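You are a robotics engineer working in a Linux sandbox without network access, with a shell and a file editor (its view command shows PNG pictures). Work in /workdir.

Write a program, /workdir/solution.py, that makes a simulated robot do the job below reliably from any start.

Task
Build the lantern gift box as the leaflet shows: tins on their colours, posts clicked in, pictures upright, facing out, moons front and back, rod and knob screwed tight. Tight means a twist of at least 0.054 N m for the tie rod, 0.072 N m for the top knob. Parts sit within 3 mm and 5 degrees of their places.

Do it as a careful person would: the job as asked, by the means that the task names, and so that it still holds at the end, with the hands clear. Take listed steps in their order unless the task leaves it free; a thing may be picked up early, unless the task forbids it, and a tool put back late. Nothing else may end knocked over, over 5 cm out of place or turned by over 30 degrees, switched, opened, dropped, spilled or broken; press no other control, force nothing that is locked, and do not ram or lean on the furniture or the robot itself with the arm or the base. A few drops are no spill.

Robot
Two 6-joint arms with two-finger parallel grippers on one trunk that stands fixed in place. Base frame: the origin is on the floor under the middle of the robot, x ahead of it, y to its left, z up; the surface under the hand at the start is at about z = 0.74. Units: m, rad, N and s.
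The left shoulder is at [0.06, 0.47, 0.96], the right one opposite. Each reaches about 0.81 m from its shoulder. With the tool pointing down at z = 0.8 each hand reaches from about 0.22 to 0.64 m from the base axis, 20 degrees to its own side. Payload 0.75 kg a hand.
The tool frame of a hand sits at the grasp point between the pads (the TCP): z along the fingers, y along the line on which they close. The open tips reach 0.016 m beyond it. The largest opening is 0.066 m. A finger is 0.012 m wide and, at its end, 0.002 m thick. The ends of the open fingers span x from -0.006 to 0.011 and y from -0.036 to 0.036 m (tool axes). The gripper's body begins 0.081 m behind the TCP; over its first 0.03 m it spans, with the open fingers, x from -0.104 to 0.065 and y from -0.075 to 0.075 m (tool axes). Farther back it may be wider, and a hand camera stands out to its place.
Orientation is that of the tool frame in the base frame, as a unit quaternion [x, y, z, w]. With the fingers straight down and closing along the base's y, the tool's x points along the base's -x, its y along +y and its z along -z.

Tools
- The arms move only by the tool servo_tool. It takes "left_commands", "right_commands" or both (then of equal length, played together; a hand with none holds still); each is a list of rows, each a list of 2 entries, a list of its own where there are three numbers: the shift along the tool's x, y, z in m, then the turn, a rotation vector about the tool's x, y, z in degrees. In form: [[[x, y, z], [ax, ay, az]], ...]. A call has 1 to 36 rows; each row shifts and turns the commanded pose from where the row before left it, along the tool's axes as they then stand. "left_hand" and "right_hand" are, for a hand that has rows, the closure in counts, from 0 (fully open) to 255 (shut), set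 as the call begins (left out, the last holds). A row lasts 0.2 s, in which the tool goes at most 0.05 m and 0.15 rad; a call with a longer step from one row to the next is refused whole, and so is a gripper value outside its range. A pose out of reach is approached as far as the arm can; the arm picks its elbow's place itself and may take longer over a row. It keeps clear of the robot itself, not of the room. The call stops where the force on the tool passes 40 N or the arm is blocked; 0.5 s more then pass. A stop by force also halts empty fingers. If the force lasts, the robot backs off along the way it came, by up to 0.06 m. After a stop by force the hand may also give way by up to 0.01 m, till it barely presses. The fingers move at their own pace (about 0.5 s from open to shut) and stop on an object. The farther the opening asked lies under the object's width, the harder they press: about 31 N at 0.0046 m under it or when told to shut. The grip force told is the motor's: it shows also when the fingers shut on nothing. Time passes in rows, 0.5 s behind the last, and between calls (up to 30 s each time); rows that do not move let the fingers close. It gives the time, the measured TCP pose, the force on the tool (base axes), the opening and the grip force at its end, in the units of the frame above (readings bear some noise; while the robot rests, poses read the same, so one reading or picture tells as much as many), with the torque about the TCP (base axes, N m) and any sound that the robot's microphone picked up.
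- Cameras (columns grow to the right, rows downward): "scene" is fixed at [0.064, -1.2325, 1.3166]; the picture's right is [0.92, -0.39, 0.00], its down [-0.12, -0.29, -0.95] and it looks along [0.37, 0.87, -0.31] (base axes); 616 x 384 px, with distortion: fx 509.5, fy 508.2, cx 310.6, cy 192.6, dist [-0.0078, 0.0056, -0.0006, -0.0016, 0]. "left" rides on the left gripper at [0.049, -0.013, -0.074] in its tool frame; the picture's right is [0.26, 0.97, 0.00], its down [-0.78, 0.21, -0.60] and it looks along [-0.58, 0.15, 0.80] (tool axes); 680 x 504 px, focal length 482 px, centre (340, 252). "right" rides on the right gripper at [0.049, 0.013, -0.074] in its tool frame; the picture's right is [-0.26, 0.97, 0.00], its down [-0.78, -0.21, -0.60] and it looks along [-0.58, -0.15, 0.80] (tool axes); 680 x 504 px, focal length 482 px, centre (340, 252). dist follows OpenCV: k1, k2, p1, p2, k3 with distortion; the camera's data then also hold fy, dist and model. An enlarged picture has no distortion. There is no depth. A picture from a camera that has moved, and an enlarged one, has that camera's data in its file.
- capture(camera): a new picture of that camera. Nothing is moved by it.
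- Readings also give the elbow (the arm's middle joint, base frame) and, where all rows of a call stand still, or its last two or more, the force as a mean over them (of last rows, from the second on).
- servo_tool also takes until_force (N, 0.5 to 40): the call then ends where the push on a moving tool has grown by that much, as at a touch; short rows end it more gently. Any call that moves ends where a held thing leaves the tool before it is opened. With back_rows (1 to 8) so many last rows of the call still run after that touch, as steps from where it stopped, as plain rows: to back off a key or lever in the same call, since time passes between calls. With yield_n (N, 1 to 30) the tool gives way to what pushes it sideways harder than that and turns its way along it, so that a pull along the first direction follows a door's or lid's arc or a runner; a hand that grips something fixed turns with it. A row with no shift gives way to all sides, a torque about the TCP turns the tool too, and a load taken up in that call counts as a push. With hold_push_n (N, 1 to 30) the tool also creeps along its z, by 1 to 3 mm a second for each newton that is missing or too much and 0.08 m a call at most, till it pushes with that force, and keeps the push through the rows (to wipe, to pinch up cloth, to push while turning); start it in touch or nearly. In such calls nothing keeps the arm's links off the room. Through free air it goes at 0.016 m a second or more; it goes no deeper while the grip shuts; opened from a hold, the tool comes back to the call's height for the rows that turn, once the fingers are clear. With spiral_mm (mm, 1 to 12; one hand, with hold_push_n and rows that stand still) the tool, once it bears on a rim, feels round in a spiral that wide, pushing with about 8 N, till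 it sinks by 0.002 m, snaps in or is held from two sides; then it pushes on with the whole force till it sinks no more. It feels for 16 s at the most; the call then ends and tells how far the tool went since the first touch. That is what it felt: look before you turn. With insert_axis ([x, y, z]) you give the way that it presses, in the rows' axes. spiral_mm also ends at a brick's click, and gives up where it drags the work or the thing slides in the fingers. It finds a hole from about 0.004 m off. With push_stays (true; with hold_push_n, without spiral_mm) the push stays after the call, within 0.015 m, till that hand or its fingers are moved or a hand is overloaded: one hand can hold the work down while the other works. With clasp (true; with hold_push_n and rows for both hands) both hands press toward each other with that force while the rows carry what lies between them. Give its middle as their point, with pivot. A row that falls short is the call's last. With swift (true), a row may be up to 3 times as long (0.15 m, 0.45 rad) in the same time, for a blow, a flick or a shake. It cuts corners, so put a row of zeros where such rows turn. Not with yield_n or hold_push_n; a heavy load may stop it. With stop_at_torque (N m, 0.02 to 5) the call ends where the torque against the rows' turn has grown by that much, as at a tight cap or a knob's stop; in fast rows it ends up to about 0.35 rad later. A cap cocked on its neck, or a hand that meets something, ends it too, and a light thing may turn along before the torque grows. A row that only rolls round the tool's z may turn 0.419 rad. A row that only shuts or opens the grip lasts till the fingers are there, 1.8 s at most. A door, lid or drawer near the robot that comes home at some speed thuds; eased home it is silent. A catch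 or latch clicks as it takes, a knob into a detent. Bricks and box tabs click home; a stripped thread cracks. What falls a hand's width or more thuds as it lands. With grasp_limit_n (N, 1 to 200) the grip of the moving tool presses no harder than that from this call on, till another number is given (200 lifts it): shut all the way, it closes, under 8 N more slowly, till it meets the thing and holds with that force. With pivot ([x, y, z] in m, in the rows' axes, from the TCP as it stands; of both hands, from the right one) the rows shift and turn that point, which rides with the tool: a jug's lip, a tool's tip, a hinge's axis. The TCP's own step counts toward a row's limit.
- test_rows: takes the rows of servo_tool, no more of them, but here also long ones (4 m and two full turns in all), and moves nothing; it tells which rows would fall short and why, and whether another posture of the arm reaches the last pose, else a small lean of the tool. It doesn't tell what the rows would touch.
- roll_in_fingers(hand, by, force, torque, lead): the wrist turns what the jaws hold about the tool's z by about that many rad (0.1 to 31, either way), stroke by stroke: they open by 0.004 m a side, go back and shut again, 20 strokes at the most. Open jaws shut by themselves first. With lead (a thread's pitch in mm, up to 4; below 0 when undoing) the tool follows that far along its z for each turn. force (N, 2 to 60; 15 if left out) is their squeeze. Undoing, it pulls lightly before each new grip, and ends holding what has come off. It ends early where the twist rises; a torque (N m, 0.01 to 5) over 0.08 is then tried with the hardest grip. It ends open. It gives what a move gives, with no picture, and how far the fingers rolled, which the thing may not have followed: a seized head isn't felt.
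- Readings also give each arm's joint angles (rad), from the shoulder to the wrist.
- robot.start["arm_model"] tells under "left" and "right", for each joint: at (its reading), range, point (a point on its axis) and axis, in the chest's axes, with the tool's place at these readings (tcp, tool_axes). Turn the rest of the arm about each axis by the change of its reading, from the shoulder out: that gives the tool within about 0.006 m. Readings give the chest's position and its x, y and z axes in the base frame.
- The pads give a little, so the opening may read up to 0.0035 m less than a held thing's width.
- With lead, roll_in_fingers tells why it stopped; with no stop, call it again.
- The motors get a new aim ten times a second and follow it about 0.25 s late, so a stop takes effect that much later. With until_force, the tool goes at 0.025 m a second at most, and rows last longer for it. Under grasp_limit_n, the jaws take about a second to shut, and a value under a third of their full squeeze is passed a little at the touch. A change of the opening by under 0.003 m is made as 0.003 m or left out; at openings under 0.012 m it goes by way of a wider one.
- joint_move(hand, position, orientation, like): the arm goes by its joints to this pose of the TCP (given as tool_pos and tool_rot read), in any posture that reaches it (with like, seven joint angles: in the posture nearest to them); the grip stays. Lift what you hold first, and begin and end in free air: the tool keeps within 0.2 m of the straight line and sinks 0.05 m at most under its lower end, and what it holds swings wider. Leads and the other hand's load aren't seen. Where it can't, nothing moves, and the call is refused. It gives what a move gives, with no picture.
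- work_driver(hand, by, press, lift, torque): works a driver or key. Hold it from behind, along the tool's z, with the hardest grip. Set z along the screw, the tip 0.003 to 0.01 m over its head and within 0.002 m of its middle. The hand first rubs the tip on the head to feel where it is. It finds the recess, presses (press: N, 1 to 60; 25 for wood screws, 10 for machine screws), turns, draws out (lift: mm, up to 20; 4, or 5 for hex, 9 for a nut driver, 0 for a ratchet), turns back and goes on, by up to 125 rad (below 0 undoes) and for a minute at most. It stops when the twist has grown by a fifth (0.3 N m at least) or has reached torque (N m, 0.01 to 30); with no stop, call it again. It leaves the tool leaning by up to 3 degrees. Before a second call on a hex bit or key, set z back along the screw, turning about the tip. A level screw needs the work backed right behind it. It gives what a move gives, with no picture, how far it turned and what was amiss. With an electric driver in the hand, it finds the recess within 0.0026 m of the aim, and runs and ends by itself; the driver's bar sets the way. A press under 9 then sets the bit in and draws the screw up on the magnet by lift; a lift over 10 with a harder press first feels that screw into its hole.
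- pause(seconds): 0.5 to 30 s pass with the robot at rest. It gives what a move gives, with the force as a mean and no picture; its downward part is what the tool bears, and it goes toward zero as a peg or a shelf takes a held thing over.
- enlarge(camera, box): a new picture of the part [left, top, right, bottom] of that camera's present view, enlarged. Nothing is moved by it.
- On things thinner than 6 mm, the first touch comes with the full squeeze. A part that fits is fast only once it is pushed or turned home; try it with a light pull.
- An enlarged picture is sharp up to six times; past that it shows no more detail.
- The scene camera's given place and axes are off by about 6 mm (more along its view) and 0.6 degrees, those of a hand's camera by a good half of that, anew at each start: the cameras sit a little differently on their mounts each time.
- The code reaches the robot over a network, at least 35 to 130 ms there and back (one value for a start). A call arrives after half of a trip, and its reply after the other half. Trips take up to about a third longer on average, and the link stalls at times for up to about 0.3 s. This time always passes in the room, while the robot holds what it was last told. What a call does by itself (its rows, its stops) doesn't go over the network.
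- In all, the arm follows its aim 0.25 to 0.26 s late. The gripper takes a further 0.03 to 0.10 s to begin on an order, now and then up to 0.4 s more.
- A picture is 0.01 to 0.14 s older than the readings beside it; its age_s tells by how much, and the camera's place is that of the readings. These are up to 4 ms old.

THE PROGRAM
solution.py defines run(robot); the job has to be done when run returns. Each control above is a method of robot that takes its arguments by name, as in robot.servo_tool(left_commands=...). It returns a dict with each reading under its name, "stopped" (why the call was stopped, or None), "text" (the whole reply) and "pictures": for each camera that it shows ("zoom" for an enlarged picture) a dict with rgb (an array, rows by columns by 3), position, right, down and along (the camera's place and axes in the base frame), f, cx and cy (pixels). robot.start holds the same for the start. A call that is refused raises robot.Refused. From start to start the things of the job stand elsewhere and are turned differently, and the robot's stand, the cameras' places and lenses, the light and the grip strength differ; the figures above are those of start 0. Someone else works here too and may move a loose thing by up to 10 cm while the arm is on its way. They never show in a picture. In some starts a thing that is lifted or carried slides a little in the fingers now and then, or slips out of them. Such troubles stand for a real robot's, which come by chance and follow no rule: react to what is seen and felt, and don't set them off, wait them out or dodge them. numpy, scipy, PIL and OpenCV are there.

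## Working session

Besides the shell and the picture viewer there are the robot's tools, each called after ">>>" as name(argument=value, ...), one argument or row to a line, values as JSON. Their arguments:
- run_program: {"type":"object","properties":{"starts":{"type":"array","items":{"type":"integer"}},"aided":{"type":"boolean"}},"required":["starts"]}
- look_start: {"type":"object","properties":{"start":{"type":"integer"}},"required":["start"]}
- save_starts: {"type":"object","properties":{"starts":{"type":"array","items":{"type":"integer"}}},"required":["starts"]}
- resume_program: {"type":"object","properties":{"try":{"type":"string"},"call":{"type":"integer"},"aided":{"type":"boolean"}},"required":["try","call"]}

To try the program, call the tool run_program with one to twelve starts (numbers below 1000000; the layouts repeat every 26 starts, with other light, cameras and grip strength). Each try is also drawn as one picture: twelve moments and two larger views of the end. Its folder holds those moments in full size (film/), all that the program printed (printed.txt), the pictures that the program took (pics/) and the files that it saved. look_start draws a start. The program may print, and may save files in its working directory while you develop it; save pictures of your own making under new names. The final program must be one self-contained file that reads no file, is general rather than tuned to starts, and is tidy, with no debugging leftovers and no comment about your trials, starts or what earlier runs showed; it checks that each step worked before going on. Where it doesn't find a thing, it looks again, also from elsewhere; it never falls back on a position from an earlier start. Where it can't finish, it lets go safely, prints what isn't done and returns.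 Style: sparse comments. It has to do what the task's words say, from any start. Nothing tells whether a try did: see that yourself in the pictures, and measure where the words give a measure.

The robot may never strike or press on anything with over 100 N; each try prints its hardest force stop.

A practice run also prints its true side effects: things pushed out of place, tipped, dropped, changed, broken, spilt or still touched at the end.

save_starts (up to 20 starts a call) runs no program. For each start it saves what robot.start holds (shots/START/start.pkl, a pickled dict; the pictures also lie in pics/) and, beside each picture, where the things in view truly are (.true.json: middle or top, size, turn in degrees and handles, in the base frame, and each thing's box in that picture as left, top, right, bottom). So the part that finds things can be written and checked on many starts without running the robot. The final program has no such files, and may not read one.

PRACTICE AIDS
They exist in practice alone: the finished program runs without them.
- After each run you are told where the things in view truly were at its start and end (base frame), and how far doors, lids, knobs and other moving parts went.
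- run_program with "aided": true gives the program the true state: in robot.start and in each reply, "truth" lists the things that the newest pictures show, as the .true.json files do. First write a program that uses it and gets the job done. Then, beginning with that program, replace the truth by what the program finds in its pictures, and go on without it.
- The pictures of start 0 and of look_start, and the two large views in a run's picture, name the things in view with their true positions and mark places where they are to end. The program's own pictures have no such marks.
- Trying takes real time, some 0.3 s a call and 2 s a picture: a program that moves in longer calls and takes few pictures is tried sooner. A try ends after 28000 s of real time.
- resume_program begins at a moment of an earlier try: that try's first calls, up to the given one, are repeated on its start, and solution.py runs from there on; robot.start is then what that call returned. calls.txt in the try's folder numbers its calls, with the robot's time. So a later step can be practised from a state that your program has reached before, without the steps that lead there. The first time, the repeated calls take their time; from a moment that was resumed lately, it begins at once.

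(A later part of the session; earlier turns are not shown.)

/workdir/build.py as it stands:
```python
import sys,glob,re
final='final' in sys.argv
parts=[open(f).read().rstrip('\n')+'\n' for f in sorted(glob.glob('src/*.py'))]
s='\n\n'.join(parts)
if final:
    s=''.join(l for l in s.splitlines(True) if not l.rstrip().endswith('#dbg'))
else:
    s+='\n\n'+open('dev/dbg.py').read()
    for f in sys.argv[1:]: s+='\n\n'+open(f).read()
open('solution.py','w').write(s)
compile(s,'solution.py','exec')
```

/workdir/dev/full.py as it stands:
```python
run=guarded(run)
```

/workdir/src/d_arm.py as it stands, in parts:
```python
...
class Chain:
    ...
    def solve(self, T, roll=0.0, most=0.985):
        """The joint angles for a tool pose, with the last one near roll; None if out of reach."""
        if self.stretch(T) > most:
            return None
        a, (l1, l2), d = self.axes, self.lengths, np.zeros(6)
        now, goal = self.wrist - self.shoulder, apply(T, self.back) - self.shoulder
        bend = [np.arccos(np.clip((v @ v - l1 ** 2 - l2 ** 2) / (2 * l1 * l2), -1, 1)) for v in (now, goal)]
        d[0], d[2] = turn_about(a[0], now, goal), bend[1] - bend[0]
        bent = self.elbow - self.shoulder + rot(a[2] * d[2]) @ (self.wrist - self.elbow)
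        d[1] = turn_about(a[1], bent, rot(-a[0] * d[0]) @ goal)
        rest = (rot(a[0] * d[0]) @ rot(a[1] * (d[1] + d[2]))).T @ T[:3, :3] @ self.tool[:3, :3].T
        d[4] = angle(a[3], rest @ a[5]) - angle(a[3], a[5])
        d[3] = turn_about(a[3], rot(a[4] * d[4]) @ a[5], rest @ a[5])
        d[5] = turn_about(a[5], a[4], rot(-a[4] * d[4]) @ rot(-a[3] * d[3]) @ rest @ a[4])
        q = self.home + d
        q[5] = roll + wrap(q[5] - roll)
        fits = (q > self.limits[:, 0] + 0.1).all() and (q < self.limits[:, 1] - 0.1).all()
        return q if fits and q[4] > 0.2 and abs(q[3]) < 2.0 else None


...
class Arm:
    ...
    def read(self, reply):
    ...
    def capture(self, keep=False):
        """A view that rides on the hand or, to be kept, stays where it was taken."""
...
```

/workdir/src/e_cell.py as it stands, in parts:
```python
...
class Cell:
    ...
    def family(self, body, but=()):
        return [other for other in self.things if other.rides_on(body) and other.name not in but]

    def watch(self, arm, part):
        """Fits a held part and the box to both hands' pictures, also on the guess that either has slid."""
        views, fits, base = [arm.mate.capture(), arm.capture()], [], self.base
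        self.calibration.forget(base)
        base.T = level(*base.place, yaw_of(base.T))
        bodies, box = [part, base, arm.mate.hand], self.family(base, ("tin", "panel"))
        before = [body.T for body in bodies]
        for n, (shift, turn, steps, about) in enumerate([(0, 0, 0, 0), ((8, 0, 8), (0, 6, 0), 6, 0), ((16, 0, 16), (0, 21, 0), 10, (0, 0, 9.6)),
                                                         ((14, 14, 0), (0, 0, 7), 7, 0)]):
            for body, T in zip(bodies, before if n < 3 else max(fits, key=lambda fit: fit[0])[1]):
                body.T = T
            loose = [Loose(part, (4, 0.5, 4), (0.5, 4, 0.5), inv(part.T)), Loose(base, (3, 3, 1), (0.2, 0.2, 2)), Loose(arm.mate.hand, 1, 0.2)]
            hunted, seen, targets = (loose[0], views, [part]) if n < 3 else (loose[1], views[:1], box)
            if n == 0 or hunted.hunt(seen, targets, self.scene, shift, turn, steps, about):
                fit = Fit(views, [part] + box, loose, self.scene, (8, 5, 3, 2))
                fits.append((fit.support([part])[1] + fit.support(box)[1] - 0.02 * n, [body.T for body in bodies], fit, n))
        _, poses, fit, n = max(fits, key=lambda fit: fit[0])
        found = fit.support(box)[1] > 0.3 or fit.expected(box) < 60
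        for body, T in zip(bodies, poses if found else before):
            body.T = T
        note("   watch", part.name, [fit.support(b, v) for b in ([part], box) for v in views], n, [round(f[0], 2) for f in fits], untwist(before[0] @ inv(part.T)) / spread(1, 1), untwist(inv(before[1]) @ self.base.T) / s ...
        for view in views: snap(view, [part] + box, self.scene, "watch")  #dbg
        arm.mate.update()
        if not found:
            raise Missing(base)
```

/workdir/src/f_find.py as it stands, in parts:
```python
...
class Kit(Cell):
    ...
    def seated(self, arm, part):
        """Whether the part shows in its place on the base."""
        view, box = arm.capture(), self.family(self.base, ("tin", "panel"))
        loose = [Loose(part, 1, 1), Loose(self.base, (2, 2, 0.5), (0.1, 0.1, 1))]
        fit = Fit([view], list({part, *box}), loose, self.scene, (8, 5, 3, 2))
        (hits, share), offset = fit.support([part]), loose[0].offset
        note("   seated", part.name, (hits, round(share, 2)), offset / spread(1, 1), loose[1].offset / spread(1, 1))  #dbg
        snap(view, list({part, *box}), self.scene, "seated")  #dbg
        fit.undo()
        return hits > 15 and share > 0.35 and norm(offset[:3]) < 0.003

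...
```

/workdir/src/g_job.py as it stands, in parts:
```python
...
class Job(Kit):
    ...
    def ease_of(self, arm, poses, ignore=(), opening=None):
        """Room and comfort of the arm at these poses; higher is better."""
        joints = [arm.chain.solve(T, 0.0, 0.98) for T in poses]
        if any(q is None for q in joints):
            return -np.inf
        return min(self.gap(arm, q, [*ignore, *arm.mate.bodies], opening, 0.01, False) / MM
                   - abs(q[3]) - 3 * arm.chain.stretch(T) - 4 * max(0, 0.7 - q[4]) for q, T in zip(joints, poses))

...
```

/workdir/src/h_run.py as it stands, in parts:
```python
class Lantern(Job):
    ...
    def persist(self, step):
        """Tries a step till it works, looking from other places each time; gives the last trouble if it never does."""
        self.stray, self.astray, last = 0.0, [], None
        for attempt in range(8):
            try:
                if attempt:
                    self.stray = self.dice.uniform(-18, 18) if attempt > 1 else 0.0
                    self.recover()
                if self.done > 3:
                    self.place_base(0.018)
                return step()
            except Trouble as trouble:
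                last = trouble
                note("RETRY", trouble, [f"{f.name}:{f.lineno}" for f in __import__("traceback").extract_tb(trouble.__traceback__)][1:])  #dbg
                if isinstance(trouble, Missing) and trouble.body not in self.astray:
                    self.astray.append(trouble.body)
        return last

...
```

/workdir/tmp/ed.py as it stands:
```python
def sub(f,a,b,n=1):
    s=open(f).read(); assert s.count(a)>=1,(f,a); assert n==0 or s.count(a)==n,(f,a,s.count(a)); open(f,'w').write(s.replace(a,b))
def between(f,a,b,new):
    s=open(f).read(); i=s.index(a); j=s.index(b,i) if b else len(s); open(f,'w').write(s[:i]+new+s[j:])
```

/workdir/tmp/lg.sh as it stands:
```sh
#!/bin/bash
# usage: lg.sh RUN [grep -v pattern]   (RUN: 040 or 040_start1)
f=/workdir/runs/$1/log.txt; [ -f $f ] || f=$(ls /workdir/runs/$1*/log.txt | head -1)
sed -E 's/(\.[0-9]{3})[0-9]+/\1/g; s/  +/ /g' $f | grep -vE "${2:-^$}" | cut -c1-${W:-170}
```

```bash
cd /workdir && python - <<'E'
exec(open('tmp/ed.py').read())
sub('src/h_run.py','''                return step()
''','''                step()
                return None
''')
f='src/f_find.py'
sub(f,'''        view, box = arm.capture(), self.family(self.base, ("tin", "panel"))
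        loose''','''        view, box = arm.capture(), [body for body in self.family(self.base, ("tin", "panel")) if body is not part]
        loose''')
sub(f,'list({part, *box})','[part] + box',2)
E
python build.py dev/aided.py dev/full.py && (V=choose,hold,side,"rack at" python dev/dry.py 14 > tmp/d1.txt 2>&1 & python dev/dry.py 7 0 > tmp/d2.txt 2>&1; wait; cat tmp/d1.txt tmp/d2.txt | cut -c1-220)
```

```text
   3    hold right [-28.2    0.    35.46] [ 0.17  0.   -0.98]
   4    choose tin (-26, 7.0, 172) pick z [ 0.11 -0.23 -0.97] at [ 0.  0. 62.]
   5    choose tin (-17, 7.0, 128) pick z [ 0.07 -0.05 -1.  ] at [ 0.  0. 72.]
   6    choose tin (-16, 7.0, 149) pick z [ 0.11 -0.23 -0.97] at [ 0.  0. 62.]
   7    choose tin (-6, np.float64(6.8), 174) pick z [ 0.19 -0.38 -0.91] at [ 0.  0. 62.]
   8    choose post (91, 7.0, 14) pick z [ 0.47 -0.03 -0.88] at [  0.   0. 125.]
   9    choose post (72, 7.0, 60) pick z [ 0.34 -0.02 -0.94] at [  0.   0. 125.]
   10    choose post (67, 7.0, 18) pick z [-0.01 -0.21 -0.98] at [ 0.  0. 90.]
   11    choose post (68, 7.0, 103) pick z [ 0.01  0.09 -1.  ] at [  0.   0. 125.]
   12    choose rod (56, 7.0, 69) pick z [ 0.  0. -1.] at [  0.   0. 150.]
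   13    side [0.35 0.   0.77] [  0. -15. 112.] [-0.    0.42 -0.91]
   13    hold left [-74.2   68.    34.46] [ 0.17  0.   -0.98]
   13    rack at [501.73 166.04 740.  ] 15.007041820944316 for [501.75 166.25] 14.999999999999998
   13    choose panel (-6, 7.0, 18) pick z [ 0.11 -0.41 -0.91] at [  0.  20. 112.]
   14    side [ 0.28 -0.06  0.77] [  0.   0. 119.] [ 0.   -0.71 -0.71]
   14    choose panel (-8, 7.0, 18) pick z [ 0.11 -0.41 -0.91] at [  0.  40. 112.]
   15    side [0.21 0.   0.77] [  0.  15. 112.] [ 0.   -0.42 -0.91]
   15    choose panel (-6, 7.0, 18) pick z [ 0.11 -0.41 -0.91] at [  0.  20. 112.]
   16    side [0.28 0.07 0.77] [  0. -15. 112.] [-0.    0.42 -0.91]
   16    choose panel (-3, 7.0, 6) pick z [ 0.18 -0.68 -0.71] at [  0.  40. 112.]
   17    choose large roof (14, 7.0, 28) pick z [ 0.09 -0.01 -1.  ] at [ 0.   0.  46.9]
   18    choose small roof (13, 7.0, 48) pick z [ 0.09 -0.01 -1.  ] at [ 0.  0. 38.]
   19    choose knob (14, 7.0, 23) pick z [ 0.  0. -1.] at [ 0.  0. 28.]
   20    hold left [-74.2   68.    34.46] [ 0.17  0.   -0.98]
   20    rack at [546.65 156.45 740.  ] -4.003911344407791 for [546.75 156.25] -4.0
14 done 21 776 53
7 done 21 797 55
   14 RETRY the left arm can't reach there ['place_panel:2055', 'regrip:1796', 'move:909', 'line:905', 'solve:825']
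   14 RETRY the left arm can't reach there ['place_panel:2055', 'regrip:1796', 'move:909', 'line:905', 'solve:825']
   14 RETRY the left arm can't reach there ['place_panel:2055', 'regrip:1796', 'move:909', 'line:905', 'solve:825']
   14 RETRY the left arm can't reach there ['place_panel:2055', 'regrip:1796', 'move:909', 'line:905', 'solve:825']
   14 RETRY the left arm can't reach there ['place_panel:2055', 'regrip:1796', 'move:909', 'line:905', 'solve:825']
   14 RETRY the left arm can't reach there ['place_panel:2055', 'regrip:1796', 'move:909', 'line:905', 'solve:825']
   14 RETRY the left arm can't reach there ['place_panel:2055', 'regrip:1796', 'move:909', 'line:905', 'solve:825']
   14 RETRY the left arm can't reach there ['place_panel:2055', 'regrip:1796', 'move:909', 'line:905', 'solve:825']
Stopped because the left arm can't reach there. Not done: panel 2, panel 3, panel 4, the large roof, the small roof, the top knob, putting the rack back.
The left hand isn't parked because no free way for the left arm.
0 done 14 568 37
```

```bash
cd /workdir && python - <<'E'
exec(open('tmp/ed.py').read())
sub('src/g_job.py','''- 4 * max(0, 0.7 - q[4]) for q''','''- 4 * max(0, 0.7 - q[4]) - 20 * max(0, abs(q[5]) - 2.4) for q''')
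E
python build.py dev/aided.py dev/full.py && (V=choose,spot,side,"rack at" python dev/dry.py 0 > tmp/d1.txt 2>&1 & python dev/dry.py 6 > tmp/d2.txt 2>&1; wait; tail -n 22 tmp/d1.txt | cut -c1-220; cat tmp/d2.txt | cut -c1-220)
```

```text
   8    choose post (41, 7.0, 132) pick z [ 0.  0. -1.] at [ 0.  0. 90.]
   9    choose post (37, 7.0, 164) pick z [ 0.  0. -1.] at [ 0.  0. 90.]
   10    choose post (68, 7.0, 27) pick z [ 0.   -0.21 -0.98] at [ 0.  0. 90.]
   11    choose post (59, 7.0, 117) pick z [ 0.    0.09 -1.  ] at [  0.   0. 125.]
   12    choose rod (56, 7.0, 69) pick z [ 0.  0. -1.] at [  0.   0. 150.]
   13    side [0.35 0.   0.77] [  0.   0. 112.] [-0.    0.57 -0.82]
   13    choose panel (-4, 7.0, 18) pick z [ 0.   -0.42 -0.91] at [  0.  20. 112.]
   13    spot [0.29 0.28 0.74] 150.0
   14    side [ 0.28 -0.06  0.77] [  0.   0. 119.] [ 0.   -0.71 -0.71]
   14    choose panel (-4, 7.0, 18) pick z [ 0.   -0.42 -0.91] at [  0.  40. 112.]
   14    spot [0.29 0.28 0.74] 0.0
   15    side [0.21 0.   0.77] [  0.  15. 112.] [ 0.   -0.42 -0.91]
   15    rack at [515.58 247.19 740.  ] 14.876594557961408 for [517. 248.] 14.999999999999998
   15    choose panel (-5, 7.0, 18) pick z [ 0.11 -0.41 -0.91] at [  0.  20. 112.]
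   16    side [0.28 0.07 0.77] [  0. -15. 112.] [-0.    0.42 -0.91]
   16    choose panel (-2, 7.0, 8) pick z [ 0.18 -0.68 -0.71] at [  0.  40. 112.]
   16    spot [0.29 0.22 0.74] 90.0
   17    choose large roof (15, 7.0, 20) pick z [ 0.17 -0.   -0.98] at [ 0.   0.  46.9]
   18    choose small roof (10, 7.0, 34) pick z [ 0.07  0.05 -1.  ] at [ 0.  0. 38.]
   19    choose knob (15, 7.0, 22) pick z [ 0.  0. -1.] at [ 0.  0. 28.]
   20    rack at [521.85 249.24 740.  ] 0.08538416641111689 for [522. 248.] 0.0
0 done 21 777 50
6 done 21 798 55
```

>>> run_program(
  starts=[68,51,59,62,63,56,57,29,40,50,60,67],
)

```text
start 68: the program ran to its end; ended at 1589 s after 849 calls; force stops 0; side effects: none; picture: runs/049_start68/film.png
truly, at the start (base frame, m): lantern base middle [0.548, -0.067, 0.76], turned -159.0 degrees; tea tin middle [0.455, 0.176, 0.799], turned -90.0 degrees; tea tin middle [0.455, 0.312, 0.799], turned -90.0 degrees; tea tin middle [0.455, 0.108, 0.799], turned -90.0 degrees; tea tin middle [0.455, 0.244, 0.799], turned -90.0 degrees; moon panel middle [0.61, 0.278, 0.815], turned -90.0 degrees; blossom panel middle [0.61, 0.142, 0.815], turned -90.0 degrees; moon panel middle [0.673, 0.278, 0.815], turned -90.0 degrees; blossom panel middle [0.673, 0.142, 0.815], turned -90.0 degrees; large roof middle [0.626, -0.321, 0.775], turned -93.0 degrees; small roof middle [0.459, -0.269, 0.766], turned -93.0 degrees; corner post middle [0.53, 0.262, 0.825], turned -90.0 degrees; corner post middle [0.53, 0.21, 0.825], turned -90.0 degrees; corner post middle [0.53, 0.158, 0.825], turned -90.0 degrees; corner post middle [0.53, 0.106, 0.825], turned -90.0 degrees; tie rod middle [0.53, 0.314, 0.852], turned -90.0 degrees
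truly, at the end (base frame, m): lantern base middle [0.287, 0.008, 0.76], turned 178.0 degrees; moon panel middle [0.286, -0.058, 0.836], turned -2.0 degrees; moon panel middle [0.29, 0.074, 0.836], turned 178.0 degrees; large roof middle [0.287, 0.008, 0.92], turned -2.0 degrees; small roof middle [0.286, 0.008, 0.958], turned -2.0 degrees; corner post middle [0.219, -0.056, 0.83], turned 88.0 degrees; corner post middle [0.351, -0.06, 0.83], turned -91.0 degrees; corner post middle [0.355, 0.072, 0.83], turned -91.0 degrees; top knob middle [0.287, 0.008, 0.994], turned -37.0 degrees; roof board middle [0.561, -0.317, 0.747], turned -93.0 degrees

start 51: the program ran to its end; ended at 1677 s after 891 calls; force stops 0; side effects: none; picture: runs/049_start51/film.png
truly, at the start (base frame, m): lantern base middle [0.621, -0.116, 0.76], turned -13.0 degrees; tea tin middle [0.456, 0.127, 0.799], turned -89.0 degrees; tea tin middle [0.454, 0.263, 0.799], turned -89.0 degrees; tea tin middle [0.456, 0.059, 0.799], turned -89.0 degrees; tea tin middle [0.455, 0.195, 0.799], turned -89.0 degrees; moon panel middle [0.61, 0.23, 0.815], turned -89.0 degrees; blossom panel middle [0.611, 0.094, 0.815], turned -89.0 degrees; moon panel middle [0.672, 0.231, 0.815], turned -89.0 degrees; blossom panel middle [0.674, 0.095, 0.815], turned -89.0 degrees; large roof middle [0.64, -0.345, 0.775], turned -90.0 degrees; small roof middle [0.43, -0.325, 0.766], turned 100.0 degrees; corner post middle [0.53, 0.213, 0.825], turned -89.0 degrees; corner post middle [0.53, 0.161, 0.825], turned -89.0 degrees; corner post middle [0.531, 0.109, 0.825], turned -89.0 degrees; corner post middle [0.531, 0.057, 0.825], turned -89.0 degrees; tie rod middle [0.529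, 0.265, 0.852], turned -89.0 degrees
truly, at the end (base frame, m): lantern base middle [0.283, 0.011, 0.76], turned 1.0 degrees; moon panel middle [0.285, -0.055, 0.836], turned 1.0 degrees; moon panel middle [0.283, 0.077, 0.836], turned -179.0 degrees; blossom panel middle [0.218, 0.01, 0.836], turned -90.0 degrees; large roof middle [0.283, 0.011, 0.92], turned 1.0 degrees; small roof middle [0.283, 0.011, 0.958], turned -179.0 degrees; corner post middle [0.218, -0.056, 0.83], turned 91.0 degrees; corner post middle [0.35, -0.054, 0.83], turned -179.0 degrees; corner post middle [0.217, 0.076, 0.83], turned -88.0 degrees; corner post middle [0.349, 0.078, 0.83], turned 180.0 degrees; top knob middle [0.283, 0.011, 0.994], turned 129.0 degrees; orange t-shirt middle [0.47, 0.618, 0.776], its own corners (two of the hem, then the upper outer ends) [[0.475, 0.539, 0.745], [0.467, 0.611, 0.745], [0.569, 0.668, 0.745], [0.394, 0.563, 0.745]], the middle of its top edge [0.493, 0.702, 0.749], 20% lying open; garment tub middle [0.48, 0.615, 0.782], turned 0.0 degrees; roof board middle [0.575, -0.345, 0.747], turned -90.0 degrees

start 59: the program ran to its end; ended at 1614 s after 858 calls; force stops 0; side effects: none; picture: runs/049_start59/film.png
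truly, at the start (base frame, m): lantern base middle [0.556, -0.121, 0.76], turned -3.0 degrees; tea tin middle [0.451, 0.116, 0.799], turned -87.0 degrees; tea tin middle [0.444, 0.252, 0.799], turned -87.0 degrees; tea tin middle [0.454, 0.048, 0.799], turned -87.0 degrees; tea tin middle [0.447, 0.184, 0.799], turned -87.0 degrees; moon panel middle [0.601, 0.225, 0.815], turned -87.0 degrees; blossom panel middle [0.607, 0.089, 0.815], turned -87.0 degrees; moon panel middle [0.663, 0.228, 0.815], turned -87.0 degrees; blossom panel middle [0.67, 0.092, 0.815], turned -87.0 degrees; large roof middle [0.624, -0.365, 0.775], turned -84.0 degrees; small roof middle [0.451, -0.34, 0.766], turned -84.0 degrees; corner post middle [0.521, 0.205, 0.825], turned -87.0 degrees; corner post middle [0.524, 0.153, 0.825], turned -87.0 degrees; corner post middle [0.526, 0.101, 0.825], turned -87.0 degrees; corner post middle [0.529, 0.049, 0.825], turned -87.0 degrees; tie rod middle [0.519, 0.257, 0.852], turned -87.0 degrees
truly, at the end (base frame, m): lantern base middle [0.278, 0.002, 0.76], turned 0.0 degrees; moon panel middle [0.279, 0.069, 0.836], turned 180.0 degrees; blossom panel middle [0.213, 0.003, 0.836], turned -90.0 degrees; large roof middle [0.278, 0.003, 0.92], turned 0.0 degrees; small roof middle [0.278, 0.003, 0.958], turned 0.0 degrees; corner post middle [0.212, 0.068, 0.83], turned -90.0 degrees; corner post middle [0.344, 0.068, 0.83], turned -91.0 degrees; top knob middle [0.278, 0.002, 0.994], turned 158.0 degrees; orange t-shirt middle [0.471, 0.618, 0.776], its own corners (two of the hem, then the upper outer ends) [[0.475, 0.539, 0.745], [0.467, 0.611, 0.745], [0.569, 0.667, 0.745], [0.394, 0.563, 0.745]], the middle of its top edge [0.493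, 0.702, 0.749], 20% lying open; garment tub middle [0.48, 0.615, 0.782], turned 0.0 degrees; roof board middle [0.559, -0.372, 0.747], turned -84.0 degrees

start 62: the program ran to its end; ended at 1294 s after 746 calls; force stops 0; side effects: none; picture: runs/049_start62/film.png
truly, at the start (base frame, m): lantern base middle [0.533, 0.0, 0.76], turned 88.0 degrees; tea tin middle [0.455, 0.226, 0.799], turned -90.0 degrees; tea tin middle [0.455, 0.362, 0.799], turned -90.0 degrees; tea tin middle [0.455, 0.158, 0.799], turned -90.0 degrees; tea tin middle [0.455, 0.294, 0.799], turned -90.0 degrees; moon panel middle [0.61, 0.328, 0.815], turned -90.0 degrees; blossom panel middle [0.61, 0.192, 0.815], turned -90.0 degrees; moon panel middle [0.673, 0.328, 0.815], turned -90.0 degrees; blossom panel middle [0.673, 0.192, 0.815], turned -90.0 degrees; large roof middle [0.64, -0.245, 0.775], turned -90.0 degrees; small roof middle [0.428, -0.168, 0.766], turned 96.0 degrees; corner post middle [0.53, 0.312, 0.825], turned -90.0 degrees; corner post middle [0.53, 0.26, 0.825], turned -90.0 degrees; corner post middle [0.53, 0.208, 0.825], turned -90.0 degrees; corner post middle [0.53, 0.156, 0.825], turned -90.0 degrees; tie rod middle [0.53, 0.364, 0.852], turned -90.0 degrees
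truly, at the end (base frame, m): lantern base middle [0.27, 0.002, 0.76], turned 103.0 degrees; tea tin middle [0.305, -0.02, 0.8], turned -122.0 degrees; tea tin middle [0.292, 0.037, 0.8], turned -82.0 degrees; tea tin middle [0.236, 0.025, 0.8], turned -126.0 degrees; tea tin middle [0.249, -0.033, 0.8], turned -77.0 degrees; moon panel middle [0.335, 0.018, 0.836], turned 103.0 degrees; blossom panel middle [0.544, 0.171, 0.768], turned -91.0 degrees; moon panel middle [0.673, 0.328, 0.815], turned -90.0 degrees; blossom panel middle [0.673, 0.192, 0.815], turned -90.0 degrees; large roof middle [0.64, -0.245, 0.775], turned -90.0 degrees; small roof middle [0.428, -0.168, 0.766], turned 96.0 degrees; corner post middle [0.22, -0.077, 0.83], turned 102.0 degrees; corner post middle [0.349, -0.047, 0.83], turned -78.0 degrees; corner post middle [0.191, 0.052, 0.83], turned -77.0 degrees; corner post middle [0.32, 0.081, 0.83], turned -78.0 degrees; tie rod middle [0.27, 0.002, 0.879], turned 83.0 degrees
Stopped because the left arm can't reach there. Not done: panel 2, panel 3, panel 4, the large roof, the small roof, the top knob, putting the rack back.

start 63: the program ran to its end; ended at 1765 s after 932 calls; force stops 0; side effects: none; picture: runs/049_start63/film.png
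truly, at the start (base frame, m): lantern base middle [0.616, -0.118, 0.76], turned 178.0 degrees; tea tin middle [0.455, 0.126, 0.799], turned -90.0 degrees; tea tin middle [0.455, 0.262, 0.799], turned -90.0 degrees; tea tin middle [0.455, 0.058, 0.799], turned -90.0 degrees; tea tin middle [0.455, 0.194, 0.799], turned -90.0 degrees; moon panel middle [0.61, 0.228, 0.815], turned -90.0 degrees; blossom panel middle [0.61, 0.092, 0.815], turned -90.0 degrees; moon panel middle [0.673, 0.228, 0.815], turned -90.0 degrees; blossom panel middle [0.673, 0.092, 0.815], turned -90.0 degrees; large roof middle [0.625, -0.343, 0.775], turned -89.0 degrees; small roof middle [0.44, -0.27, 0.766], turned 84.0 degrees; corner post middle [0.53, 0.212, 0.825], turned -90.0 degrees; corner post middle [0.53, 0.16, 0.825], turned -90.0 degrees; corner post middle [0.53, 0.108, 0.825], turned -90.0 degrees; corner post middle [0.53, 0.056, 0.825], turned -90.0 degrees; tie rod middle [0.53, 0.264, 0.852], turned -90.0 degrees
truly, at the end (base frame, m): lantern base middle [0.29, 0.001, 0.76], turned 180.0 degrees; moon panel middle [0.29, -0.064, 0.836], turned 0.0 degrees; moon panel middle [0.291, 0.068, 0.836], turned 180.0 degrees; blossom panel middle [0.224, 0.001, 0.836], turned -90.0 degrees; large roof middle [0.29, 0.001, 0.92], turned 0.0 degrees; small roof middle [0.29, 0.001, 0.958], turned -180.0 degrees; corner post middle [0.224, -0.064, 0.83], turned 90.0 degrees; corner post middle [0.356, -0.065, 0.83], turned -90.0 degrees; corner post middle [0.224, 0.068, 0.83], turned -90.0 degrees; corner post middle [0.356, 0.067, 0.83], turned 179.0 degrees; top knob middle [0.29, 0.001, 0.994], turned -11.0 degrees; orange t-shirt middle [0.47, 0.618, 0.776], its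 own corners (two of the hem, then the upper outer ends) [[0.475, 0.539, 0.745], [0.467, 0.611, 0.745], [0.569, 0.668, 0.745], [0.394, 0.563, 0.745]], the middle of its top edge [0.493, 0.702, 0.749], 20% lying open; roof board middle [0.56, -0.344, 0.747], turned -89.0 degrees; garment tub middle [0.48, 0.615, 0.782], turned 0.0 degrees

start 56: the program ran to its end; ended at 2081 s after 1091 calls; force stops 0; side effects: none; picture: runs/049_start56/film.png
truly, at the start (base frame, m): lantern base middle [0.49, -0.005, 0.76], turned -169.0 degrees; tea tin middle [0.445, 0.22, 0.799], turned -87.0 degrees; tea tin middle [0.438, 0.355, 0.799], turned -87.0 degrees; tea tin middle [0.449, 0.152, 0.799], turned -87.0 degrees; tea tin middle [0.442, 0.287, 0.799], turned -87.0 degrees; moon panel middle [0.594, 0.33, 0.815], turned -87.0 degrees; blossom panel middle [0.602, 0.195, 0.815], turned -87.0 degrees; moon panel middle [0.657, 0.334, 0.815], turned -87.0 degrees; blossom panel middle [0.665, 0.198, 0.815], turned -87.0 degrees; large roof middle [0.632, -0.247, 0.775], turned -91.0 degrees; small roof middle [0.444, -0.188, 0.766], turned -79.0 degrees; corner post middle [0.515, 0.31, 0.825], turned -87.0 degrees; corner post middle [0.518, 0.258, 0.825], turned -87.0 degrees; corner post middle [0.521, 0.206, 0.825], turned -87.0 degrees; corner post middle [0.524, 0.154, 0.825], turned -87.0 degrees; tie rod middle [0.512, 0.362, 0.852], turned -87.0 degrees
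truly, at the end (base frame, m): lantern base middle [0.281, -0.004, 0.76], turned 178.0 degrees; moon panel middle [0.279, -0.07, 0.836], turned -2.0 degrees; large roof middle [0.281, -0.005, 0.92], turned -2.0 degrees; small roof middle [0.281, -0.004, 0.958], turned -2.0 degrees; corner post middle [0.212, -0.068, 0.83], turned 89.0 degrees; corner post middle [0.344, -0.073, 0.83], turned -91.0 degrees; corner post middle [0.349, 0.059, 0.83], turned -92.0 degrees; top knob middle [0.281, -0.004, 0.994], turned 114.0 degrees; lantern parts stand middle [0.543, 0.255, 0.753], turned -81.0 degrees

start 57: the program ran to its end; ended at 200 s after 129 calls; force stops 0; side effects: none; picture: runs/049_start57/film.png
truly, at the start (base frame, m): lantern base middle [0.53, 0.003, 0.76], turned -87.0 degrees; tea tin middle [0.443, 0.215, 0.799], turned -89.0 degrees; tea tin middle [0.441, 0.351, 0.799], turned -89.0 degrees; tea tin middle [0.444, 0.147, 0.799], turned -89.0 degrees; tea tin middle [0.442, 0.283, 0.799], turned -89.0 degrees; moon panel middle [0.597, 0.319, 0.815], turned -89.0 degrees; blossom panel middle [0.599, 0.183, 0.815], turned -89.0 degrees; moon panel middle [0.659, 0.32, 0.815], turned -89.0 degrees; blossom panel middle [0.661, 0.184, 0.815], turned -89.0 degrees; large roof middle [0.629, -0.247, 0.775], turned -89.0 degrees; small roof middle [0.446, -0.189, 0.766], turned 146.0 degrees; corner post middle [0.517, 0.302, 0.825], turned -89.0 degrees; corner post middle [0.518, 0.25, 0.825], turned -89.0 degrees; corner post middle [0.518, 0.198, 0.825], turned -89.0 degrees; corner post middle [0.519, 0.146, 0.825], turned -89.0 degrees; tie rod middle [0.516, 0.354, 0.852], turned -89.0 degrees
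truly, at the end (base frame, m): lantern base middle [0.565, -0.041, 0.76], turned -88.0 degrees; tea tin middle [0.443, 0.215, 0.799], turned -89.0 degrees; tea tin middle [0.441, 0.351, 0.799], turned -89.0 degrees; tea tin middle [0.444, 0.147, 0.799], turned -89.0 degrees; tea tin middle [0.442, 0.283, 0.799], turned -89.0 degrees; moon panel middle [0.597, 0.319, 0.815], turned -89.0 degrees; blossom panel middle [0.599, 0.183, 0.815], turned -89.0 degrees; moon panel middle [0.659, 0.32, 0.815], turned -89.0 degrees; blossom panel middle [0.661, 0.184, 0.815], turned -89.0 degrees; large roof middle [0.629, -0.247, 0.775], turned -89.0 degrees; small roof middle [0.446, -0.189, 0.766], turned 146.0 degrees; corner post middle [0.517, 0.302, 0.825], turned -89.0 degrees; corner post middle [0.518, 0.25, 0.825], turned -89.0 degrees; corner post middle [0.518, 0.198, 0.825], turned -89.0 degrees; corner post middle [0.519, 0.146, 0.825], turned -89.0 degrees; tie rod middle [0.516, 0.354, 0.852], turned -89.0 degrees
Stopped because the right arm can't reach there. Not done: the base, the orange tin, the green tin, the purple tin, the white tin, post 1, post 2, post 3, post 4, the tie rod, panel 1, panel 2, panel 3, panel 4, the large roof, the small roof, the top knob, putting the rack back.

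start 29: the program ran to its end; ended at 376 s after 211 calls; force stops 0; side effects: none; picture: runs/049_start29/film.png
truly, at the start (base frame, m): lantern base middle [0.481, -0.016, 0.76], turned 88.0 degrees; tea tin middle [0.452, 0.211, 0.799], turned -90.0 degrees; tea tin middle [0.453, 0.347, 0.799], turned -90.0 degrees; tea tin middle [0.452, 0.143, 0.799], turned -90.0 degrees; tea tin middle [0.452, 0.279, 0.799], turned -90.0 degrees; moon panel middle [0.608, 0.312, 0.815], turned -90.0 degrees; blossom panel middle [0.607, 0.176, 0.815], turned -90.0 degrees; moon panel middle [0.67, 0.312, 0.815], turned -90.0 degrees; blossom panel middle [0.67, 0.176, 0.815], turned -90.0 degrees; large roof middle [0.63, -0.24, 0.775], turned -89.0 degrees; small roof middle [0.459, -0.203, 0.766], turned -89.0 degrees; corner post middle [0.528, 0.296, 0.825], turned -90.0 degrees; corner post middle [0.527, 0.244, 0.825], turned -90.0 degrees; corner post middle [0.527, 0.192, 0.825], turned -90.0 degrees; corner post middle [0.527, 0.14, 0.825], turned -90.0 degrees; tie rod middle [0.528, 0.348, 0.852], turned -90.0 degrees
truly, at the end (base frame, m): lantern base middle [0.274, 0.008, 0.76], turned 93.0 degrees; tea tin middle [0.452, 0.211, 0.799], turned -90.0 degrees; tea tin middle [0.291, 0.296, 0.76], turned 120.0 degrees; tea tin middle [0.452, 0.143, 0.799], turned -90.0 degrees; tea tin middle [0.452, 0.279, 0.799], turned -90.0 degrees; moon panel middle [0.608, 0.312, 0.815], turned -90.0 degrees; blossom panel middle [0.607, 0.176, 0.815], turned -90.0 degrees; moon panel middle [0.67, 0.312, 0.815], turned -90.0 degrees; blossom panel middle [0.67, 0.176, 0.815], turned -90.0 degrees; large roof middle [0.63, -0.24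, 0.775], turned -89.0 degrees; small roof middle [0.459, -0.203, 0.766], turned -89.0 degrees; corner post middle [0.528, 0.296, 0.825], turned -90.0 degrees; corner post middle [0.527, 0.244, 0.825], turned -90.0 degrees; corner post middle [0.527, 0.192, 0.825], turned -90.0 degrees; corner post middle [0.527, 0.14, 0.825], turned -90.0 degrees; tie rod middle [0.528, 0.348, 0.852], turned -90.0 degrees
Stopped because the tin isn't where it was. Not done: the orange tin, the green tin, the purple tin, the white tin, post 1, post 2, post 3, post 4, the tie rod, panel 1, panel 2, panel 3, panel 4, the large roof, the small roof, the top knob, putting the rack back.

start 40: the program ran to its end; ended at 1622 s after 866 calls; force stops 0; side effects: none; picture: runs/049_start40/film.png
truly, at the start (base frame, m): lantern base middle [0.5, -0.122, 0.76], turned 83.0 degrees; tea tin middle [0.47, 0.128, 0.799], turned -94.0 degrees; tea tin middle [0.479, 0.264, 0.799], turned -94.0 degrees; tea tin middle [0.465, 0.06, 0.799], turned -94.0 degrees; tea tin middle [0.474, 0.196, 0.799], turned -94.0 degrees; moon panel middle [0.631, 0.219, 0.815], turned -94.0 degrees; blossom panel middle [0.622, 0.083, 0.815], turned -94.0 degrees; moon panel middle [0.694, 0.215, 0.815], turned -94.0 degrees; blossom panel middle [0.685, 0.079, 0.815], turned -94.0 degrees; large roof middle [0.623, -0.366, 0.775], turned -95.0 degrees; small roof middle [0.457, -0.31, 0.766], turned -95.0 degrees; corner post middle [0.551, 0.209, 0.825], turned -94.0 degrees; corner post middle [0.547, 0.157, 0.825], turned -94.0 degrees; corner post middle [0.543, 0.105, 0.825], turned -94.0 degrees; corner post middle [0.54, 0.053, 0.825], turned -94.0 degrees; tie rod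 middle [0.554, 0.26, 0.852], turned -94.0 degrees
truly, at the end (base frame, m): lantern base middle [0.279, 0.006, 0.76], turned 90.0 degrees; blossom panel middle [0.279, -0.06, 0.836], turned 0.0 degrees; blossom panel middle [0.279, 0.072, 0.836], turned -180.0 degrees; large roof middle [0.279, 0.005, 0.92], turned 0.0 degrees; small roof middle [0.279, 0.005, 0.958], turned 0.0 degrees; corner post middle [0.213, -0.06, 0.83], turned 90.0 degrees; corner post middle [0.345, -0.06, 0.83], turned -89.0 degrees; corner post middle [0.213, 0.072, 0.83], turned -180.0 degrees; corner post middle [0.345, 0.072, 0.83], turned 179.0 degrees; top knob middle [0.278, 0.006, 0.994], turned -13.0 degrees; orange t-shirt middle [0.471, 0.618, 0.776], its own corners (two of the hem, then the upper outer ends) [[0.475, 0.539, 0.745], [0.467, 0.611, 0.745], [0.569, 0.667, 0.745], [0.394, 0.563, 0.745]], the middle of its top edge [0.493, 0.702, 0.749], 20% lying open; roof board middle [0.558, -0.36, 0.747], turned -95.0 degrees; garment tub middle [0.48, 0.615, 0.782], turned 0.0 degrees

start 50: the program ran to its end; ended at 1675 s after 901 calls; force stops 0; side effects: none; picture: runs/049_start50/film.png
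truly, at the start (base frame, m): lantern base middle [0.518, -0.015, 0.76], turned -179.0 degrees; tea tin middle [0.457, 0.209, 0.799], turned -84.0 degrees; tea tin middle [0.443, 0.344, 0.799], turned -84.0 degrees; tea tin middle [0.464, 0.142, 0.799], turned -84.0 degrees; tea tin middle [0.45, 0.277, 0.799], turned -84.0 degrees; moon panel middle [0.601, 0.326, 0.815], turned -84.0 degrees; blossom panel middle [0.615, 0.191, 0.815], turned -84.0 degrees; moon panel middle [0.664, 0.333, 0.815], turned -84.0 degrees; blossom panel middle [0.677, 0.197, 0.815], turned -84.0 degrees; large roof middle [0.627, -0.274, 0.775], turned -95.0 degrees; small roof middle [0.438, -0.198, 0.766], turned -141.0 degrees; corner post middle [0.523, 0.302, 0.825], turned -84.0 degrees; corner post middle [0.528, 0.251, 0.825], turned -84.0 degrees; corner post middle [0.534, 0.199, 0.825], turned -84.0 degrees; corner post middle [0.539, 0.147, 0.825], turned -84.0 degrees; tie rod middle [0.518, 0.354, 0.852], turned -84.0 degrees
truly, at the end (base frame, m): lantern base middle [0.273, 0.002, 0.76], turned 180.0 degrees; moon panel middle [0.274, 0.069, 0.836], turned 180.0 degrees; blossom panel middle [0.207, 0.003, 0.836], turned -90.0 degrees; large roof middle [0.272, 0.002, 0.92], turned 0.0 degrees; small roof middle [0.272, 0.003, 0.958], turned -90.0 degrees; corner post middle [0.206, -0.063, 0.83], turned 90.0 degrees; corner post middle [0.207, 0.069, 0.83], turned -90.0 degrees; corner post middle [0.339, 0.068, 0.83], turned -90.0 degrees; top knob middle [0.273, 0.003, 0.994], turned -31.0 degrees; lantern parts stand middle [0.545, 0.252, 0.753], turned -77.0 degrees

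start 60: the program ran to its end; ended at 2233 s after 1241 calls; force stops 0; side effects: none; picture: runs/049_start60/film.png
truly, at the start (base frame, m): lantern base middle [0.543, -0.003, 0.76], turned -96.0 degrees; tea tin middle [0.449, 0.223, 0.799], turned -92.0 degrees; tea tin middle [0.454, 0.359, 0.799], turned -92.0 degrees; tea tin middle [0.446, 0.155, 0.799], turned -92.0 degrees; tea tin middle [0.451, 0.291, 0.799], turned -92.0 degrees; moon panel middle [0.607, 0.319, 0.815], turned -92.0 degrees; blossom panel middle [0.602, 0.183, 0.815], turned -92.0 degrees; moon panel middle [0.67, 0.316, 0.815], turned -92.0 degrees; blossom panel middle [0.665, 0.181, 0.815], turned -92.0 degrees; large roof middle [0.62, -0.26, 0.775], turned -100.0 degrees; small roof middle [0.46, -0.19, 0.766], turned -100.0 degrees; corner post middle [0.527, 0.306, 0.825], turned -92.0 degrees; corner post middle [0.525, 0.254, 0.825], turned -92.0 degrees; corner post middle [0.523, 0.202, 0.825], turned -92.0 degrees; corner post middle [0.521, 0.15, 0.825], turned -92.0 degrees; tie rod middle [0.529, 0.358, 0.852], turned -92.0 degrees
truly, at the end (base frame, m): lantern base middle [0.281, 0.008, 0.76], turned -90.0 degrees; blossom panel middle [0.281, -0.057, 0.836], turned 0.0 degrees; moon panel middle [0.215, 0.008, 0.836], turned -90.0 degrees; blossom panel middle [0.281, 0.074, 0.836], turned -180.0 degrees; large roof middle [0.281, 0.008, 0.92], turned 0.0 degrees; small roof middle [0.281, 0.008, 0.958], turned -1.0 degrees; corner post middle [0.215, -0.058, 0.83], turned 90.0 degrees; corner post middle [0.347, -0.057, 0.83], turned 90.0 degrees; corner post middle [0.215, 0.074, 0.83], turned -90.0 degrees; corner post middle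 [0.347, 0.075, 0.83], turned -90.0 degrees; top knob middle [0.281, 0.008, 0.994], turned 95.0 degrees; roof board middle [0.556, -0.249, 0.747], turned -100.0 degrees; lantern parts stand middle [0.555, 0.259, 0.753], turned -91.0 degrees

start 67: the program ran to its end; ended at 1704 s after 936 calls; force stops 0; side effects: none; picture: runs/049_start67/film.png
truly, at the start (base frame, m): lantern base middle [0.559, -0.065, 0.76], turned -93.0 degrees; tea tin middle [0.466, 0.17, 0.799], turned -90.0 degrees; tea tin middle [0.465, 0.306, 0.799], turned -90.0 degrees; tea tin middle [0.466, 0.102, 0.799], turned -90.0 degrees; tea tin middle [0.466, 0.238, 0.799], turned -90.0 degrees; moon panel middle [0.621, 0.273, 0.815], turned -90.0 degrees; blossom panel middle [0.621, 0.137, 0.815], turned -90.0 degrees; moon panel middle [0.683, 0.273, 0.815], turned -90.0 degrees; blossom panel middle [0.684, 0.137, 0.815], turned -90.0 degrees; large roof middle [0.623, -0.322, 0.775], turned -95.0 degrees; small roof middle [0.435, -0.245, 0.766], turned -24.0 degrees; corner post middle [0.541, 0.256, 0.825], turned -90.0 degrees; corner post middle [0.541, 0.204, 0.825], turned -90.0 degrees; corner post middle [0.541, 0.152, 0.825], turned -90.0 degrees; corner post middle [0.541, 0.1, 0.825], turned -90.0 degrees; tie rod middle [0.54, 0.308, 0.852], turned -90.0 degrees
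truly, at the end (base frame, m): lantern base middle [0.272, 0.005, 0.76], turned -90.0 degrees; moon panel middle [0.206, 0.005, 0.836], turned -90.0 degrees; blossom panel middle [0.273, 0.071, 0.836], turned 180.0 degrees; large roof middle [0.271, 0.004, 0.92], turned 0.0 degrees; small roof middle [0.271, 0.004, 0.958], turned 0.0 degrees; corner post middle [0.206, -0.061, 0.83], turned 90.0 degrees; corner post middle [0.206, 0.071, 0.83], turned -90.0 degrees; corner post middle [0.338, 0.071, 0.83], turned -90.0 degrees; top knob middle [0.272, 0.005, 0.994], turned 103.0 degrees; roof board middle [0.558, -0.317, 0.747], turned -95.0 degrees
```

```bash
cd /workdir && cat > tmp/sum.sh <<'E'
#!/bin/bash
# usage: sum.sh RUNNO [tail lines]
for d in /workdir/runs/$1_start*; do b=$(basename $d); echo "== $b"; W=${W:-190} /workdir/tmp/lg.sh $b | grep -E "STOP|thud|crack|RETRY|CRASH|pressed|Error|STEP${X:+|$X}" | grep -v "raise " | sed -E "s/'//g" | awk '/STEP/{s=$3;next}{if($0!=p){k=$0;sub(/^\[[0-9]+\]/,"",k); if(k!=pk) print "s" s, $0; pk=k}}' | tail -${2:-12}; done
E
X="bench|rack at" tmp/sum.sh 049 14
```

```text
== 049_start29
s3 [58] bench [266.01 8.94 742.82] 91.134
s3 [83] bench [298.07 -7.99 742.79] 87.765
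s3 [112] bench [267.03 6. 742.6 ] 92.004
s4 [151] RETRY a tin doesnt sink into its well [place_tin:1871]
s4 [161] RETRY the tin slipped from the fingers [place_tin:1865, hold:1769, regrip:1799, grip:938, send:853, call:844]
s4 [171] RETRY the tin isnt where it was [recover:2180, find_part:1503, confirm:1470]
== 049_start40
s3 [61] bench [273.13 5.43 741.61] 90.166
s3 [88] bench [280.55 1.66 741.67] 90.015
s13 [456] rack at [496.65 155.88 739.94] 13.038 for [500.93 162.01] 14.999
s20 [860] rack at [548.62 149.42 740.13] -4.902 for [550.93 152.01] -4.263
== 049_start50
s3 [58] bench [276.84 2.92 742.2 ] 0.711
s14 [506] RETRY the panel has slid in the fingers [place_panel:2056, slot_panel:2022, mind:1778]
s15 [559] rack at [516.65 249.32 740.12] 13.481 for [519.67 253.72] 14.999
s15 [562] RETRY the panel isnt where it was [place_panel:2053, take:1755, grasp:1736, confirm:1470]
== 049_start51
s3 [55] bench [306. -97.37 742.57] 90.307
s3 [82] bench [279.38 4.47 742.65] 91.035
s15 [552] rack at [496.45 159.61 740.46] 12.169 for [501.13 164.15] 14.999
s20 [885] rack at [525.7 158.36 740.62] -0.003 for [526.13 159.15] 0.658
== 049_start56
s3 [56] bench [276.9 -0.13 742.44] -0.221
s11 [295] RETRY the post doesnt go in [place_post:1884, lead_in:1856]
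s11 [302] RETRY the post has slid in the fingers [place_post:1884, lead_in:1839, mind:1778]
s14 [621] RETRY a panel doesnt find its grooves [place_panel:2056, slot_panel:2027]
s16 [745] rack at [506.24 258.13 740.11] 9.855 for [510.89 263.78] 14.999
== 049_start57
s3 [38] RETRY the base isnt where it was [place_base:1692, slide:1642, confirm:1470]
s3 [49] RETRY the right arm cant reach there [place_base:1692, slide:1652, solve:825]
== 049_start59
s3 [64] bench [277.87 3.85 742.5 ] 90.221
s15 [527] rack at [499.06 160.04 740.53] 13.677 for [500.5 163.8] 14.999
s20 [852] rack at [521.03 161.11 740.42] 3.784 for [520.5 158.8] 3.511
== 049_start60
s3 [58] bench [267.4 4.18 741.97] 91.784
s3 [87] bench [278.98 2.47 742.16] 89.761
s7 [177] RETRY no free way for the left arm [place_tin:1866, lead_in:1836, travel:1129]
s15 [642] rack at [511.85 243.93 739.65] 6.795 for [519.87 255.01] 14.999
s16 [701] rack at [505.27 238.92 739.88] 11.503 for [511.85 243.93] 14.999
s17 [759] right servo_tool STOP stopped in row 8 (right hand): the held thing left the tool; the commanded pose is now the measured one 
s17 [759] RETRY the large roof slipped from the fingers [place_roof:2068, hold:1766, take:1758, move:909, follow:877, send:853, call:844]
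s19 [970] RETRY the knob doesnt find its thread [place_knob:2149, seek:1936]
s19 [1033] RETRY the knob has slid in the fingers [place_knob:2149, seek:1930, mind:1778]
s20 [1235] rack at [525.57 255.07 740.12] -2.210 for [524.87 250.01] -2.578
== 049_start62
s3 [62] bench [274.24 -1.34 740.63] 90.058
s9 [251] pressed True 14 [-0.6 -3.4 21.9] [-1.68 1.42 -8.46 -0.41 -1.12 -0.03]
s13 [620] RETRY a panel doesnt find its grooves [place_panel:2056, slot_panel:2027]
s14 [706] RETRY a panel sticks in its grooves [place_panel:2056, slot_panel:2035]
s14 [718] RETRY the left arm cant reach there [place_panel:2056, slot_panel:2018, solve:825]
== 049_start63
s3 [59] bench [293.74 -68.33 742.72] 89.725
s3 [86] bench [268.49 9.23 742.62] 90.864
s3 [118] bench [288.96 -1.47 742.78] 89.144
s14 [541] rack at [495.68 156.12 740.4 ] 12.833 for [499.53 161.49] 14.999
s20 [926] rack at [528.7 156.69 740.53] -0.402 for [529.53 156.49] -0.564
== 049_start67
s3 [60] bench [274.59 2.05 741.94] 90.203
s10 [293] RETRY the post doesnt go in [place_post:1884, lead_in:1856]
s14 [559] rack at [510.02 207.88 740.59] 12.271 for [513.07 215.28] 14.999
s19 [784] RETRY the knob isnt where it was [place_knob:2138]
s20 [930] rack at [543.27 200.98 740.6 ] 0.316 for [543.07 200.28] -0.038
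== 049_start68
s3 [65] bench [281.54 3.52 742.36] -0.578
s15 [512] rack at [508.53 207.07 740.28] 11.387 for [510.81 211.22] 14.999
s20 [842] rack at [522.78 215.33 740.44] 1.445 for [520.81 211.22] 0.417
```

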